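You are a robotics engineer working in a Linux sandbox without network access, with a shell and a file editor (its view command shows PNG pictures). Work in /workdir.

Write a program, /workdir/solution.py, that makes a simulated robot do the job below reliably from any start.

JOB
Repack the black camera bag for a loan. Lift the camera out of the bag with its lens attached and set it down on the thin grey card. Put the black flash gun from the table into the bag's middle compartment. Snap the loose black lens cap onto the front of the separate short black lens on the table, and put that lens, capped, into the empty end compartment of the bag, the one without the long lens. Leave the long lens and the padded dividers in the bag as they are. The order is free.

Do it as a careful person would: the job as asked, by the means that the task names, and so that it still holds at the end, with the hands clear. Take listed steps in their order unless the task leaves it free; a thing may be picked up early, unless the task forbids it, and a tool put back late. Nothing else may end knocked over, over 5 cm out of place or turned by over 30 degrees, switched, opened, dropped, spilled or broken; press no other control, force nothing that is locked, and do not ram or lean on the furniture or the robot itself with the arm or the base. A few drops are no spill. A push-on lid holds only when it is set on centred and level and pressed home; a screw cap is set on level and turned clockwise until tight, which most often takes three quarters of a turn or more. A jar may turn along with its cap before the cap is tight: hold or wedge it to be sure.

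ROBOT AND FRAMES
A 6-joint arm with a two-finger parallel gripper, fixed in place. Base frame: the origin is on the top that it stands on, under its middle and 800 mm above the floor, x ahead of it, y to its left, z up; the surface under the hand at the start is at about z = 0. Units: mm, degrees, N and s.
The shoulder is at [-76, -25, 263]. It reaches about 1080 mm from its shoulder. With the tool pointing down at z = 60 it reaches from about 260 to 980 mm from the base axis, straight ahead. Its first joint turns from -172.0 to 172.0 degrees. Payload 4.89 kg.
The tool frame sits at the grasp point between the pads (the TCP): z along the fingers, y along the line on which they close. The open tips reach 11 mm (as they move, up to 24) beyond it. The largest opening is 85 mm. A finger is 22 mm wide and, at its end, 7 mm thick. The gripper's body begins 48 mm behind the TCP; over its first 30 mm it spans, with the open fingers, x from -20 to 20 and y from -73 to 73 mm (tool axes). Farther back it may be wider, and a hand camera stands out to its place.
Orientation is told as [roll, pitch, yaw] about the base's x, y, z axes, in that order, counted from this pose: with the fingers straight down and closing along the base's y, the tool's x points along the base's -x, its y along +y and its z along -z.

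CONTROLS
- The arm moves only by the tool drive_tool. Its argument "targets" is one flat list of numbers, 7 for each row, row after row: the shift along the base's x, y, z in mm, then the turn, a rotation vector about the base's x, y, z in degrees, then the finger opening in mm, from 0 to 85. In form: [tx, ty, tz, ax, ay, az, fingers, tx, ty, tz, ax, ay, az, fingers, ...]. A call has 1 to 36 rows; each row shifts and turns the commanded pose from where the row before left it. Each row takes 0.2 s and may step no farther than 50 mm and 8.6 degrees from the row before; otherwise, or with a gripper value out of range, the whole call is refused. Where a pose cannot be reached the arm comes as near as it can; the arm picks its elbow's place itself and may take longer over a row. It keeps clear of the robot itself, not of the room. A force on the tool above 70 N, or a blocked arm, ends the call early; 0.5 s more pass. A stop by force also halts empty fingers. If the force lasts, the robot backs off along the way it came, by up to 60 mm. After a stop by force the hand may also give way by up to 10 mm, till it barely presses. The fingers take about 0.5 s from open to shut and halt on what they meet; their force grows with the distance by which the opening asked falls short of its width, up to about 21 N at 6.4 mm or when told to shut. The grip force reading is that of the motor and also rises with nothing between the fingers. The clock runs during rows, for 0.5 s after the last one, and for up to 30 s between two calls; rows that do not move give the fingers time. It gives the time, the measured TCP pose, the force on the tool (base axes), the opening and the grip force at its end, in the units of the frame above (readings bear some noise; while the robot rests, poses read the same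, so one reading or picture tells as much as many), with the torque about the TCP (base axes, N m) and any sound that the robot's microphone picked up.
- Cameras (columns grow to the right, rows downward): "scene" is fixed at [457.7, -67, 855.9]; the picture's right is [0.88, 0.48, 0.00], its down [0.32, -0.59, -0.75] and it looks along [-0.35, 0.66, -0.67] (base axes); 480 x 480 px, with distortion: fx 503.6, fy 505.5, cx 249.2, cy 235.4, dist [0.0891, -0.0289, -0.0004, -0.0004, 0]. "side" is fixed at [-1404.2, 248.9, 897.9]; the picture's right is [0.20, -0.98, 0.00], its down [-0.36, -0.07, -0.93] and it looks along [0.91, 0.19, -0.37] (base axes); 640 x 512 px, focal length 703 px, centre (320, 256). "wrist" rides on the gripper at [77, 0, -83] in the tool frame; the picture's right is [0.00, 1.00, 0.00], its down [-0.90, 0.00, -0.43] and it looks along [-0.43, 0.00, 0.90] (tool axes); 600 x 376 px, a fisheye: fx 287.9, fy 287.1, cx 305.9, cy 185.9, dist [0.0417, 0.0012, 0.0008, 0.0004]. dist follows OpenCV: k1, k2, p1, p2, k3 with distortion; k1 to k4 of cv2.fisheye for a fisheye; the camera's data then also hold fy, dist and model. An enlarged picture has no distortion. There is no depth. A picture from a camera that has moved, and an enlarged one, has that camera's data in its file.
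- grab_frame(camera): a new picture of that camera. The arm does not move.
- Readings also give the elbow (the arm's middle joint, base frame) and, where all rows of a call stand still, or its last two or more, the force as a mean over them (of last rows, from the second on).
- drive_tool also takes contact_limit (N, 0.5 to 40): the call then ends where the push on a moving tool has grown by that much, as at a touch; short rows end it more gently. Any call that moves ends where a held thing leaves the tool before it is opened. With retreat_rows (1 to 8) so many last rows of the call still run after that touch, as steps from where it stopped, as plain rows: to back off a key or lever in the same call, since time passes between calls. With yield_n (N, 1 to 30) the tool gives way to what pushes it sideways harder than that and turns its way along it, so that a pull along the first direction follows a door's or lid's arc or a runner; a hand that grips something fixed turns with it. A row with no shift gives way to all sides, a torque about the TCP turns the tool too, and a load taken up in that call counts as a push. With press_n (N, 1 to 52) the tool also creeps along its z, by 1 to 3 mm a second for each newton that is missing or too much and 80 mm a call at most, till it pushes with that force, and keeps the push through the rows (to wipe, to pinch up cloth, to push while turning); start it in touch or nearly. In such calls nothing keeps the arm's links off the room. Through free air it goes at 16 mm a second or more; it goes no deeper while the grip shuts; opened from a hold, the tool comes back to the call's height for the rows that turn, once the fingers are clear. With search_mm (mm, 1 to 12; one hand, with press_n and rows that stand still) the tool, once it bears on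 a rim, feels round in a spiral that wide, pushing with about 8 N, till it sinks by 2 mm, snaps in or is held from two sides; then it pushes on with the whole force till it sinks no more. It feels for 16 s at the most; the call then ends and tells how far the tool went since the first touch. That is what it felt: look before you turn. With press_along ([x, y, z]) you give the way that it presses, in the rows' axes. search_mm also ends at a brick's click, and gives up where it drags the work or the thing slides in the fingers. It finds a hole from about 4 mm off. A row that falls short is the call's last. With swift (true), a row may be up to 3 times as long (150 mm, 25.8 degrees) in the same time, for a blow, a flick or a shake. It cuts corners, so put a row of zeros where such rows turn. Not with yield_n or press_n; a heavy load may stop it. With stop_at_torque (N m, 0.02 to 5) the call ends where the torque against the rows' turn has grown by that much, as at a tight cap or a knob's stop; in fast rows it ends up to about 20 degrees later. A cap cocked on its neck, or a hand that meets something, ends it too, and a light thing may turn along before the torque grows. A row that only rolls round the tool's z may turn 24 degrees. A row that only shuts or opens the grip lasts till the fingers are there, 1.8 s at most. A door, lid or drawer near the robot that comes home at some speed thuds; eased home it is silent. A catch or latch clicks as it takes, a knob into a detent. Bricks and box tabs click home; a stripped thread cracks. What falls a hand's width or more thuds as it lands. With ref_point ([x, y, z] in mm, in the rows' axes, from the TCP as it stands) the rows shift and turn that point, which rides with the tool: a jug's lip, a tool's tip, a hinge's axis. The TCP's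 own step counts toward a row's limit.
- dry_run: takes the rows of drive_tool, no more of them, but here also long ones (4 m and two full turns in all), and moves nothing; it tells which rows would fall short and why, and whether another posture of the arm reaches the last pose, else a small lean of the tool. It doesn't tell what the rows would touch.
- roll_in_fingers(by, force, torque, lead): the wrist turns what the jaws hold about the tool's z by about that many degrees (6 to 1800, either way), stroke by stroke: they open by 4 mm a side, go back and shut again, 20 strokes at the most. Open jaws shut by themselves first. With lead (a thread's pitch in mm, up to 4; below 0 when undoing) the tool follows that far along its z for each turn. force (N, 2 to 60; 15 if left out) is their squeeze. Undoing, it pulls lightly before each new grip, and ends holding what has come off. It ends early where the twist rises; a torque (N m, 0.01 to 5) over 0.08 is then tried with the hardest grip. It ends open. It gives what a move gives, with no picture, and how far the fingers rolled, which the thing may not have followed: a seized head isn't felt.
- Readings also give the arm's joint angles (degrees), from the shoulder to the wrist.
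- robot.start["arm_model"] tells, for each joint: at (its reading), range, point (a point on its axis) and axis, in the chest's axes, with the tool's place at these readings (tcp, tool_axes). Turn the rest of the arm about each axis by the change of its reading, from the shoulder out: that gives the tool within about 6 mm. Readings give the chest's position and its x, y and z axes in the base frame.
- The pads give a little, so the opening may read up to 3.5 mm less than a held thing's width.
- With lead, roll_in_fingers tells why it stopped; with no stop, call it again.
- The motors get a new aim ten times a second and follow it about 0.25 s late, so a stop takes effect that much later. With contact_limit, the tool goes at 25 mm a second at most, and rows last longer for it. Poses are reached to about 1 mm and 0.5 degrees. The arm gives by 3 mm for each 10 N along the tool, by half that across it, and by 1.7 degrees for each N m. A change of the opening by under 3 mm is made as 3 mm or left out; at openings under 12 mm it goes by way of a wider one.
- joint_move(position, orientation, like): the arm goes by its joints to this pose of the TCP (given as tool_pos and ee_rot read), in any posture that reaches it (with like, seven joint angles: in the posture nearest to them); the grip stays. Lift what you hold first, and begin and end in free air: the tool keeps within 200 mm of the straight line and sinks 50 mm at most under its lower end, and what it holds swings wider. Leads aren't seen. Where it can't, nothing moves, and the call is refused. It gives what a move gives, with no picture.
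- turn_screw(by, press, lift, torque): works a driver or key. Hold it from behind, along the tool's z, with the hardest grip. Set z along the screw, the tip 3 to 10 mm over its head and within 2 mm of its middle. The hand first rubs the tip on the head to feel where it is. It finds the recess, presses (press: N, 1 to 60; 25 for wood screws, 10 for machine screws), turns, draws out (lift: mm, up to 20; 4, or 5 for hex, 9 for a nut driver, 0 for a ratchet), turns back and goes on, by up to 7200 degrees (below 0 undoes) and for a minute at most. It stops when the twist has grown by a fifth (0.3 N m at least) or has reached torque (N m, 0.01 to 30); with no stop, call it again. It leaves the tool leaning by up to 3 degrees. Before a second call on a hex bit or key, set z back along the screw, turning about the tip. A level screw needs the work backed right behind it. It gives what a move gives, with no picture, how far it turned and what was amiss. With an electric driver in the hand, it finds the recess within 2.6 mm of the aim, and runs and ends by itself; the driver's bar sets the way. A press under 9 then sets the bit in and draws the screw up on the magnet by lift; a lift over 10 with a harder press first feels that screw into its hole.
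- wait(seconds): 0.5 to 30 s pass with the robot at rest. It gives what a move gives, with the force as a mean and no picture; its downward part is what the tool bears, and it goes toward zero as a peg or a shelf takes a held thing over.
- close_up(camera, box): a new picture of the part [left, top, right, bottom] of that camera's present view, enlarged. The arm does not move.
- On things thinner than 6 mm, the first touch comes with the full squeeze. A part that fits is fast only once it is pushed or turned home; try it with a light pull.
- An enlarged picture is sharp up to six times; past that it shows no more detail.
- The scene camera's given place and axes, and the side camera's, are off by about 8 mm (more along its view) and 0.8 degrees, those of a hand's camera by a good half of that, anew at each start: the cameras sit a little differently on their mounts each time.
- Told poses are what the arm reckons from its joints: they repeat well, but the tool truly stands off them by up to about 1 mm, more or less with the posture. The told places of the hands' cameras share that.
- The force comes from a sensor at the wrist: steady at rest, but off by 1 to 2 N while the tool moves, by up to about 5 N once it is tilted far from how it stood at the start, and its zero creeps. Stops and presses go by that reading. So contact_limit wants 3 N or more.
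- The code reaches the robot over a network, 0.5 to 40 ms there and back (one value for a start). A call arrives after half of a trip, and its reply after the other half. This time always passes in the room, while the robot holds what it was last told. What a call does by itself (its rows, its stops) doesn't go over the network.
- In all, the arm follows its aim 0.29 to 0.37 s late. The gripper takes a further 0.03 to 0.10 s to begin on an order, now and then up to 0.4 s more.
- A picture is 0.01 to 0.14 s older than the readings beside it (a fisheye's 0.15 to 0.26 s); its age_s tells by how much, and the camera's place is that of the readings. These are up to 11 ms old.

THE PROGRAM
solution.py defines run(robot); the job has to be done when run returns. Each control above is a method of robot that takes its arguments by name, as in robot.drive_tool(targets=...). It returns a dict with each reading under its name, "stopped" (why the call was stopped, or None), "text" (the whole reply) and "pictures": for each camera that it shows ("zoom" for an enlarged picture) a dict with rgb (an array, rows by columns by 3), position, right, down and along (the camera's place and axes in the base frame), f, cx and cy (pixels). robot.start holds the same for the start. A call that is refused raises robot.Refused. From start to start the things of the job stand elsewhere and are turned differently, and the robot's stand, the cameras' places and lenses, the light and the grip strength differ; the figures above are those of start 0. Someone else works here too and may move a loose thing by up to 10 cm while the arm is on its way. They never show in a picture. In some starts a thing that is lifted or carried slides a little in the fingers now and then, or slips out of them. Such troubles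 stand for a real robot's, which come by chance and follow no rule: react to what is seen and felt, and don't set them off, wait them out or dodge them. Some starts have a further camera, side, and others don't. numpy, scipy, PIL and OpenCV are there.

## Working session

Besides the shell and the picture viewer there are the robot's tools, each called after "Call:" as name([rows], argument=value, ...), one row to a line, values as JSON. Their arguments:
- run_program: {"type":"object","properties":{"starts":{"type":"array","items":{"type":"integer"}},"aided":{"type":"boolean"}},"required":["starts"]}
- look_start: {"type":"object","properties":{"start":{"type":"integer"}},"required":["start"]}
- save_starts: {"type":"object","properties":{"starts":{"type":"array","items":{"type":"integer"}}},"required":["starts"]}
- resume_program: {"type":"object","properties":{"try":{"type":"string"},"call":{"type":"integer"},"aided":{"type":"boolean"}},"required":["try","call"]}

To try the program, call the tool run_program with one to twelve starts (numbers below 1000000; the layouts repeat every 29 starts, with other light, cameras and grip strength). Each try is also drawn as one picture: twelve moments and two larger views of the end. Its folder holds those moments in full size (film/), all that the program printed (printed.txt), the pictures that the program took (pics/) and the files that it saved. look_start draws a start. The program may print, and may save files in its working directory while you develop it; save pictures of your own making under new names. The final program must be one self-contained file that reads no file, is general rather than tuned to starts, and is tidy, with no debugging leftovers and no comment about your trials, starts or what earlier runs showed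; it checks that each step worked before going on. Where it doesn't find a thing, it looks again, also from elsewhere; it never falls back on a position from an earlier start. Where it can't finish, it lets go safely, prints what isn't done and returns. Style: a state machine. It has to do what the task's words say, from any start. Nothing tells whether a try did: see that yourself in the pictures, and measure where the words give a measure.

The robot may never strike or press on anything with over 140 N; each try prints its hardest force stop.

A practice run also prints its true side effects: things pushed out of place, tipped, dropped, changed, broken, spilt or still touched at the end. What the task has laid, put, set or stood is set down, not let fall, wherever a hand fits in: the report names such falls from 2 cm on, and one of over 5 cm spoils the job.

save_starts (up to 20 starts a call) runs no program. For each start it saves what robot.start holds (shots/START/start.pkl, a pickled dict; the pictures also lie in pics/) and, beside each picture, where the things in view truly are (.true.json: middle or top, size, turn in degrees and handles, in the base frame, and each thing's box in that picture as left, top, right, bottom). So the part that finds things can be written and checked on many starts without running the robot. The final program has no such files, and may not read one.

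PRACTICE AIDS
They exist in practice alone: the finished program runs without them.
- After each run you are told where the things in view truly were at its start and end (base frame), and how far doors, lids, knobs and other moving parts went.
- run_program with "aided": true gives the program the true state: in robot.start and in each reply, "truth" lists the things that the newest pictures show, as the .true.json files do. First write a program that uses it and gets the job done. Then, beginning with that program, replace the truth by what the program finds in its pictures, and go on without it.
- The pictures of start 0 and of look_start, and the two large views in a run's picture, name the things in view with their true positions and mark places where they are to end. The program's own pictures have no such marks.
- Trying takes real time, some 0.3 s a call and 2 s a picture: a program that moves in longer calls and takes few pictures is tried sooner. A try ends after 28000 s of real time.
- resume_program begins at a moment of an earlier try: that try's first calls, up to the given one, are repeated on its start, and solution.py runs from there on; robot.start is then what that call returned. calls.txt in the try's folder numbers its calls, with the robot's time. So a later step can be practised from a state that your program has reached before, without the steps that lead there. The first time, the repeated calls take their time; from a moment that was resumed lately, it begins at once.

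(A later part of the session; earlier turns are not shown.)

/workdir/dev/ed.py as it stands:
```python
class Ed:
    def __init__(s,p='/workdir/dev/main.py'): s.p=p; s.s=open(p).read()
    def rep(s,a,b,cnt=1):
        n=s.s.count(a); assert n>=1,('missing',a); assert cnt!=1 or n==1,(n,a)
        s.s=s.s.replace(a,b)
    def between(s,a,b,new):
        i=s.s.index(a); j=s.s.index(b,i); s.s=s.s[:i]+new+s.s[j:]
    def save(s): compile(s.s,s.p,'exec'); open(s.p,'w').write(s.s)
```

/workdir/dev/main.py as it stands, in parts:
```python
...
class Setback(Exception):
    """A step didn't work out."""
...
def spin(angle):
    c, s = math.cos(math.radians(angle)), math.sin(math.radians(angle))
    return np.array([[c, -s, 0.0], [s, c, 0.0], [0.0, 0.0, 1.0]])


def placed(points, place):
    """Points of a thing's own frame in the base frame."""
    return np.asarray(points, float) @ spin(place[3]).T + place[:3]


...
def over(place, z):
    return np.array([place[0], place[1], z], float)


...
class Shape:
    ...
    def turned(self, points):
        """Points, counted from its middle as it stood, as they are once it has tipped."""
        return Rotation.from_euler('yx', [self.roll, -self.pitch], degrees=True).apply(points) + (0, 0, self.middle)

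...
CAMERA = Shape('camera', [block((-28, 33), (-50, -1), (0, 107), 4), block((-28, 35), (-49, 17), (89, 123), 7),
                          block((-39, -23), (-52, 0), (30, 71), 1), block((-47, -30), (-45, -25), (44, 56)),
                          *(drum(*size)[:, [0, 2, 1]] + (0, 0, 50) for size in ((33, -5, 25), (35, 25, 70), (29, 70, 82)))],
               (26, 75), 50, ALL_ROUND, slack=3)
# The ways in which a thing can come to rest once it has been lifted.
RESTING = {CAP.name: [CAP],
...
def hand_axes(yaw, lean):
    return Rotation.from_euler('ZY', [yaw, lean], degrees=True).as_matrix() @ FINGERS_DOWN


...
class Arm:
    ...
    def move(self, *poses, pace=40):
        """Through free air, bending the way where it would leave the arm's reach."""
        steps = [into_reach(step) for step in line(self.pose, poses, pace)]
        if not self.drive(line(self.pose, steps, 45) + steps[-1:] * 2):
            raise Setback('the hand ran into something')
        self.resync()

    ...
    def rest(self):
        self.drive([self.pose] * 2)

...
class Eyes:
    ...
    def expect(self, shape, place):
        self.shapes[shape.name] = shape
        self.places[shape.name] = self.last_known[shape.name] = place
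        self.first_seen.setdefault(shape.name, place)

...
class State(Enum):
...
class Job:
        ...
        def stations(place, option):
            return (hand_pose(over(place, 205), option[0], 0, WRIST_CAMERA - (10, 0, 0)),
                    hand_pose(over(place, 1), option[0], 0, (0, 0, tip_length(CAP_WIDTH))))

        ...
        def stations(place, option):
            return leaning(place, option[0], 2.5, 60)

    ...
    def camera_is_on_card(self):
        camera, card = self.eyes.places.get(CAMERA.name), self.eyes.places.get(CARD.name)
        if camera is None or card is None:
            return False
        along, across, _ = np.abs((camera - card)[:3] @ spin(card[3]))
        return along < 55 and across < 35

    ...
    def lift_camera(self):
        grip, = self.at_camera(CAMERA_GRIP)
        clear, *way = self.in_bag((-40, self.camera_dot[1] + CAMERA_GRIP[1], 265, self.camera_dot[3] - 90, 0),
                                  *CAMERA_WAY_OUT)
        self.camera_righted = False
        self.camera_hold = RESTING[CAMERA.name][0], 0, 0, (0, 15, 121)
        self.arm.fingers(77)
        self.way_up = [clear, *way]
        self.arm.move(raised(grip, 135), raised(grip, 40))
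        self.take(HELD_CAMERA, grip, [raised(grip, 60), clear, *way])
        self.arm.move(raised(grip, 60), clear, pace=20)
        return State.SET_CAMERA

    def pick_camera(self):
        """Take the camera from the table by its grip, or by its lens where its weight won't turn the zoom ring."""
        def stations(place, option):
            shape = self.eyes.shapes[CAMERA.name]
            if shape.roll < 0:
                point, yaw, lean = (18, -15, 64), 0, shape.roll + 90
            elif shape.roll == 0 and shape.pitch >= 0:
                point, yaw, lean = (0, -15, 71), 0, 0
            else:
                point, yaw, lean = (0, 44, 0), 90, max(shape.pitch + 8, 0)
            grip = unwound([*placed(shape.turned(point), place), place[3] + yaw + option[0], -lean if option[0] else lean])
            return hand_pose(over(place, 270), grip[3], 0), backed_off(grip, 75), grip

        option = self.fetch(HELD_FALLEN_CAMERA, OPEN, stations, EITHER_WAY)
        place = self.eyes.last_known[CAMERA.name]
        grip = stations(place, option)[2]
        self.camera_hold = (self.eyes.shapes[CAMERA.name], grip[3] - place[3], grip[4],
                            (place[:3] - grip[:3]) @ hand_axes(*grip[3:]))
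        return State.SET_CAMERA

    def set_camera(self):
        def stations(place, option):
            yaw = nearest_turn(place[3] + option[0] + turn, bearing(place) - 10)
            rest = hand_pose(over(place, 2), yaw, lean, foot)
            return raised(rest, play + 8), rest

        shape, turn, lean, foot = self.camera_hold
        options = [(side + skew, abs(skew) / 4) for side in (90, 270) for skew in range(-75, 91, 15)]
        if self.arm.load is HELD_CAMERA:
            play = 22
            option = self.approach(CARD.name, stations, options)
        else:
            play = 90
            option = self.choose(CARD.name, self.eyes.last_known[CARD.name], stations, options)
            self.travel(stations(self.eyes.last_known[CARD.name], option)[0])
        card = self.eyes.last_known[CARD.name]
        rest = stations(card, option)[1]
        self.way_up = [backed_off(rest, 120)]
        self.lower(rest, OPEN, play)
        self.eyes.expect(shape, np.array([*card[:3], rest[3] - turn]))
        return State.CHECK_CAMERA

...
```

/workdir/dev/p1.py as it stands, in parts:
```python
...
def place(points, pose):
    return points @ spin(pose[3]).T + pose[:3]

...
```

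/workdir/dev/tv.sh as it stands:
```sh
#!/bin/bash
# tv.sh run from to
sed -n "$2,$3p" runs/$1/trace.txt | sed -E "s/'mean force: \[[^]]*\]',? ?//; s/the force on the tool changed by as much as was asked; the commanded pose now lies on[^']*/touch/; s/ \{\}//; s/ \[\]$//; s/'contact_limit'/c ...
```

Call:
resume_program(try="029_start26", call=87, aided=true)

```text
start 26: the program ran to its end; ended at 198 s after 16 calls; force stops 0; side effects: none; picture: runs/032_start26/film.png
truly, at the start (base frame, mm): reflex camera middle [793.0, 416.0, 74.0], turned 176.0 degrees; grey card middle [310.0, 431.0, 1.0], turned -15.0 degrees; flash gun middle [685.0, 682.0, 30.0], turned -101.0 degrees; fixed telephoto lens middle [466.0, 156.0, 42.0], turned 57.0 degrees
truly, at the end (base frame, mm): reflex camera middle [288.0, 421.0, 41.0], turned -11.0 degrees; grey card middle [310.0, 431.0, 1.0], turned -15.0 degrees; flash gun middle [685.0, 682.0, 30.0], turned -101.0 degrees; battery door middle [241.0, 438.0, 71.0], turned to -0.0 degrees (shut 0.0, open 110.0); standard zoom lens middle [311.0, 475.0, 39.0], turned -11.0 degrees; zoom ring middle [312.0, 479.0, 39.0], turned to 2.6 degrees (shut 0.0, open 70.0); card door middle [221.0, 412.0, 39.0], turned to 0.0 degrees (shut 0.0, open 120.0); zip pull middle [624.0, 324.0, 60.0], turned 146.0 degrees; zip pull middle [696.0, 214.0, 231.0], turned -129.0 degrees
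truly, parts that move: erase button slides from 0 (shut) to 2 (open) mm: -0 at the start, -0 to -0 on the way, -0 at the end; down arrow key slides from 0 (shut) to 2 (open) mm: -0 at the start, -0 to -0 on the way, -0 at the end; battery door turns from 0 (shut) to 110 (open) degrees: -0 at the start, -0 to -0 on the way, -0 at the end; battery door latch slides from 0 (shut) to 4 (open) mm: 0 at the start, 0 to 0 on the way, 0 at the end; zoom ring turns from 0 (shut) to 70 (open) degrees: 2 at the start, 2 to 2.6 on the way, 2.6 at the end; card door turns from 0 (shut) to 120 (open) degrees: 0 at the start, 0 to 0 on the way, 0 at the end; flash battery door turns from 0 (shut) to 120 (open) degrees: -0 at the start, -0 to -0 on the way, -0 at the end; flash lock wheel turns from 0 (shut) to 120 (open) degrees: 0 at the start, 0 to 0 on the way, 0 at the end
down [-0.5, 0.0, 26.4]; camera [302.2, 437.6, 0.0, 346.8] [309.4, 431.2, 0.0, 74.9]; heard  click click, click
```

```bash
cd /workdir && bash dev/tv.sh 032_start26 7 16 200; ls runs/032_start26/film | head -20
```

```text
7 pick_camera t=178.3 n=15 {cl: 5} p=[331.5, 584.2, 49.4] r=[0.0, -16.1, -58.0] F=[-0.5, 0.7, 1.0] w=84.7
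8 pick_camera t=180.3 n=2 p=[331.3, 584.8, 50.6] r=[-0.5, -15.9, -58.0] F=[-2.4, 0.5, 3.8] w=68.5 ['heard: click']
9 pick_camera t=182.0 n=5 p=[331.5, 583.9, 76.7] r=[-0.1, -15.2, -57.9] F=[-0.2, 0.7, -7.1] w=64.8
10 set_camera t=186.3 n=18 p=[241.5, 435.0, 151.4] r=[0.0, -16.4, -15.3] F=[-0.9, 0.9, -5.9] w=64.8
11 set_camera t=187.6 n=3 p=[241.6, 433.9, 140.8] r=[0.1, -16.3, -14.8] F=[-0.3, 0.8, -6.2] w=64.8
12 set_camera t=193.0 n=35 {cl: 10} p=[241.0, 434.5, 77.3] r=[-0.3, -16.8, -15.2] F=[-0.4, 0.4, -5.2] w=64.8 ['stopped in row 24: touch']
13 set_camera t=194.1 n=2 p=[241.1, 434.4, 77.3] r=[0.0, -16.1, -15.3] F=[-0.1, 1.0, 0.1] w=85.1 ['heard: click, click']
14 set_camera t=196.2 n=7 p=[209.9, 442.2, 166.4] r=[0.0, -15.4, -14.8] F=[-0.4, 0.6, -0.2] w=85.1
15 check_camera t=198.4 n=8 p=[360.3, 418.2, 349.6] r=[0.1, 15.2, -14.9] F=[-0.2, 0.5, -1.0] w=85.1
16 check_camera grab_frame
00_163s.png
01_163s.png
02_172s.png
03_172s.png
04_172s.png
05_182s.png
06_182s.png
07_193s.png
08_193s.png
09_193s.png
10_198s.png
11_198s.png
```

View /workdir/runs/032_start26/film.png

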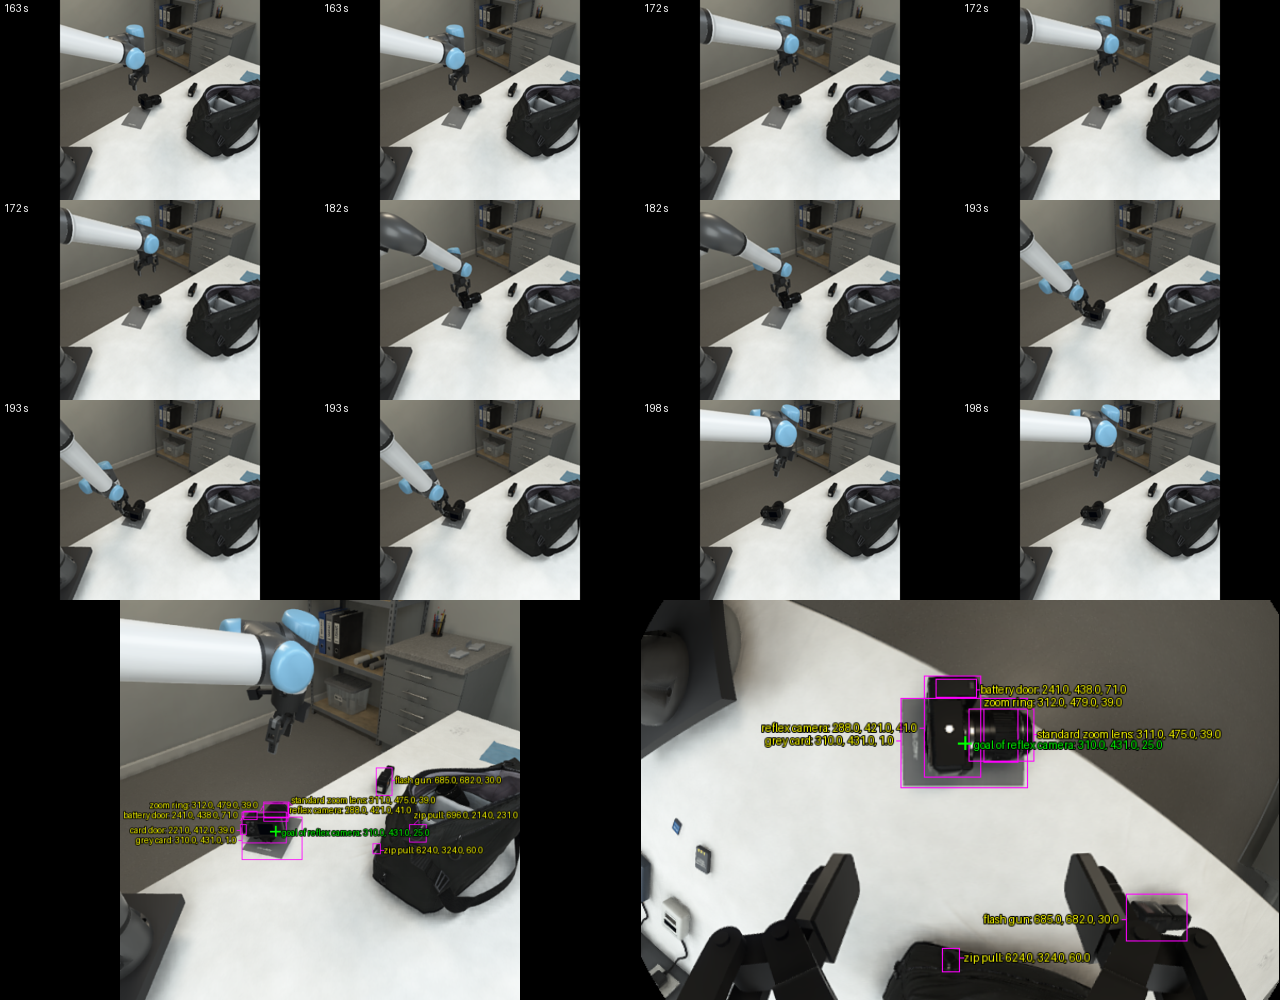

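```bash
cd /workdir && grep -n "turn_flash" runs/029_start22/trace.txt | head -1 | cut -c1-20; n=$(grep -n "turn_flash" runs/029_start22/trace.txt | head -1 | cut -d: -f1); bash dev/tv.sh 029_start22 $((n-2)) $((n+34)) 175; python3 - <<'E'
import pickle
L=pickle.load(open('/workdir/runs/029_start22/log.pkl','rb'))
print([(i,l['tag'],l['truth']['flash gun']['centre'],l['truth']['flash gun']['tilt']) for i,l in enumerate(L) if 'turn_flash' in l['tag'] or 'pick_flash' in l['tag']])
E
```

```text
158:158 turn_flash t
156 find_flash t=305.6 n=7 p=[706.8, 500.6, 350.3] r=[-0.3, 15.0, -119.8] F=[-0.9, 1.1, 0.2] w=85.2
157 find_flash grab_frame
158 turn_flash t=308.7 n=9 p=[713.6, 576.8, 180.8] r=[-0.1, 0.0, -96.0] F=[-0.7, -0.5, 0.7] w=85.2
159 turn_flash grab_frame
160 turn_flash t=309.7 n=2 p=[713.6, 576.8, 180.8] r=[-0.1, 0.0, -96.0] F=[-0.6, -0.3, 0.5] w=62.3
161 turn_flash t=311.1 n=4 p=[713.0, 576.4, 105.9] r=[-0.1, 0.0, -96.0] F=[-0.3, -0.1, 0.7] w=62.3
162 turn_flash grab_frame
163 turn_flash t=314.0 n=11 {cl: 5} p=[712.8, 576.3, 51.2] r=[-0.1, 0.0, -96.0] F=[-0.5, 0.0, 0.4] w=62.3
164 turn_flash t=315.2 n=2 p=[712.8, 576.2, 51.7] r=[0.2, -0.3, -95.9] F=[0.3, 0.3, 1.6] w=38.1
165 turn_flash t=317.1 n=5 p=[712.7, 576.8, 86.3] r=[0.2, -0.1, -95.9] F=[-0.8, -0.3, 1.8] w=0.0 ['stopped in row 5: the held thing left the tool; the commanded pose is now th
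166 recover t=318.0 n=4 p=[712.9, 575.7, 119.0] r=[0.2, -0.1, -95.9] F=[-0.4, -0.5, -0.2] w=0.0 ['stopped in row 3: the held thing left the tool; the commanded pose is now the
167 recover t=319.0 n=2 p=[713.0, 575.7, 119.0] r=[0.2, -0.1, -95.9] F=[-0.6, -0.6, -0.1] w=85.2
168 find_flash t=322.5 n=14 p=[797.2, 327.6, 362.1] r=[0.1, 25.2, -119.4] F=[-1.0, 1.8, -0.2] w=85.2
169 find_flash grab_frame
170 find_flash t=325.8 n=8 p=[686.2, 531.3, 349.6] r=[0.1, 15.0, -119.5] F=[-0.4, 0.8, -0.1] w=85.2
171 find_flash grab_frame
172 turn_flash t=328.6 n=8 p=[715.2, 577.7, 181.7] r=[0.0, -0.2, -96.3] F=[-0.9, -0.2, 0.4] w=85.2
173 turn_flash grab_frame
174 turn_flash t=329.9 n=2 p=[715.2, 577.7, 181.7] r=[0.0, -0.2, -96.3] F=[-0.7, -0.2, 0.4] w=62.3
175 turn_flash t=331.3 n=4 p=[716.0, 578.4, 106.1] r=[0.0, -0.2, -95.8] F=[-0.7, -0.2, 0.4] w=62.3
176 turn_flash grab_frame
177 turn_flash t=334.4 n=12 {cl: 5} p=[714.2, 576.7, 50.8] r=[-0.3, 0.2, -95.8] F=[-0.6, 0.3, 0.7] w=62.3
178 turn_flash t=335.6 n=2 p=[714.2, 576.8, 51.3] r=[-0.2, 0.2, -95.8] F=[-1.9, -0.9, 3.3] w=38.1
179 turn_flash t=337.2 n=5 p=[714.4, 576.8, 80.3] r=[-0.3, 0.2, -95.8] F=[-0.6, -0.1, -2.5] w=38.1
180 turn_flash t=342.8 n=24 p=[359.3, 274.0, 182.1] r=[-0.1, 0.1, -90.0] F=[-0.5, -0.2, -2.2] w=38.1
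181 turn_flash t=344.3 n=4 p=[358.7, 273.3, 106.1] r=[0.4, -0.1, -90.0] F=[-0.8, 0.0, -2.3] w=38.1
182 turn_flash t=345.7 n=4 p=[358.3, 274.3, 66.0] r=[-0.3, 0.0, -90.0] F=[-0.6, -0.1, -1.4] w=38.1
183 turn_flash t=347.8 n=11 {cl: 4} p=[357.9, 274.1, 51.2] r=[0.1, 0.3, -90.0] F=[-0.4, -0.2, -2.1] w=38.1 ['stopped in row 8: touch']
184 turn_flash t=348.8 n=2 p=[357.9, 274.1, 51.2] r=[0.1, 0.3, -90.0] F=[-0.4, -0.1, 0.6] w=62.3
185 turn_flash t=351.2 n=9 p=[359.4, 273.9, 181.3] r=[0.0, -0.4, -90.0] F=[-0.2, 0.1, 0.2] w=62.3
186 find_flash t=354.8 n=15 p=[797.3, 327.3, 362.0] r=[0.2, 25.0, -119.5] F=[-0.9, 1.8, -0.3] w=62.3
187 find_flash grab_frame
188 find_flash t=359.1 n=12 p=[412.4, 294.6, 350.1] r=[0.0, 15.4, -119.6] F=[-0.1, 1.1, 0.1] w=62.3
189 find_flash grab_frame
190 pick_flash t=362.4 n=9 p=[356.6, 197.5, 152.9] r=[-0.1, 32.7, -90.2] F=[-1.1, 1.8, 0.9] w=62.3
191 pick_flash grab_frame
192 pick_flash t=363.4 n=2 p=[356.6, 197.6, 152.9] r=[-0.1, 32.7, -90.2] F=[-1.1, 1.7, 1.1] w=62.3
[(38, '145 pick_flash', [685.0, 682.0, 30.0], 90), (39, '148 pick_flash', [685.0, 682.0, 30.0], 90), (42, '159 turn_flash', [713.0, 569.0, 30.0], 90), (43, '162 turn_flash', [713.0, 569.0, 30.0], 90), (46, '173 turn_flash', [714.0, 571.0, 30.0], 90), (47, '176 turn_flash', [714.0, 571.0, 30.0], 90), (50, '191 pick_flash', [358.0, 269.0, 30.0], 90), (51, '194 pick_flash', [358.0, 269.0, 30.0], 90)]
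```

```bash
cd /workdir && python3 - <<'E'
import sys; sys.path.insert(0,'dev')
from ed import Ed
e=Ed()
e.rep("raise Setback('the hand ran into something')","raise Setback(f\"a move was cut short: {self.reply['stopped']}\")")
e.rep('''        along, across, _ = np.abs((camera - card)[:3] @ spin(card[3]))
        return along < 55 and across < 35''','''        middle = placed(self.eyes.shapes[CAMERA.name].turned(CAMERA_MIDDLE), camera)
        along, across, _ = np.abs((middle - card[:3]) @ spin(card[3]))
        return along < 40 and across < 30''')
e.rep('''# The ways in which a thing''','''CAMERA_MIDDLE = (0, 0, 11)  # counted from the lens mount
# The ways in which a thing''')
e.between("        place = self.eyes.last_known[CAMERA.name]\n        grip = stations","        return State.SET_CAMERA\n\n    def set_camera",'''        shape, place = self.eyes.shapes[CAMERA.name], self.eyes.last_known[CAMERA.name]
        grip = stations(place, option)[2]
        foot = over(placed(shape.turned(CAMERA_MIDDLE), place), 0)
        self.camera_hold = shape, grip[3] - place[3], grip[4], (foot - grip[:3]) @ hand_axes(*grip[3:])
''')
e.rep('''        self.eyes.expect(shape, np.array([*card[:3], rest[3] - turn]))
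''','''        place = np.array([*card[:3], rest[3] - turn])
        place[:2] = placed(-shape.turned(CAMERA_MIDDLE), place)[:2]
        self.eyes.expect(shape, place)
''')
e.save()
E
cat dev/main.py dev/tail.py > solution.py; python3 -c "import solution"
```

```text
(no output)
```

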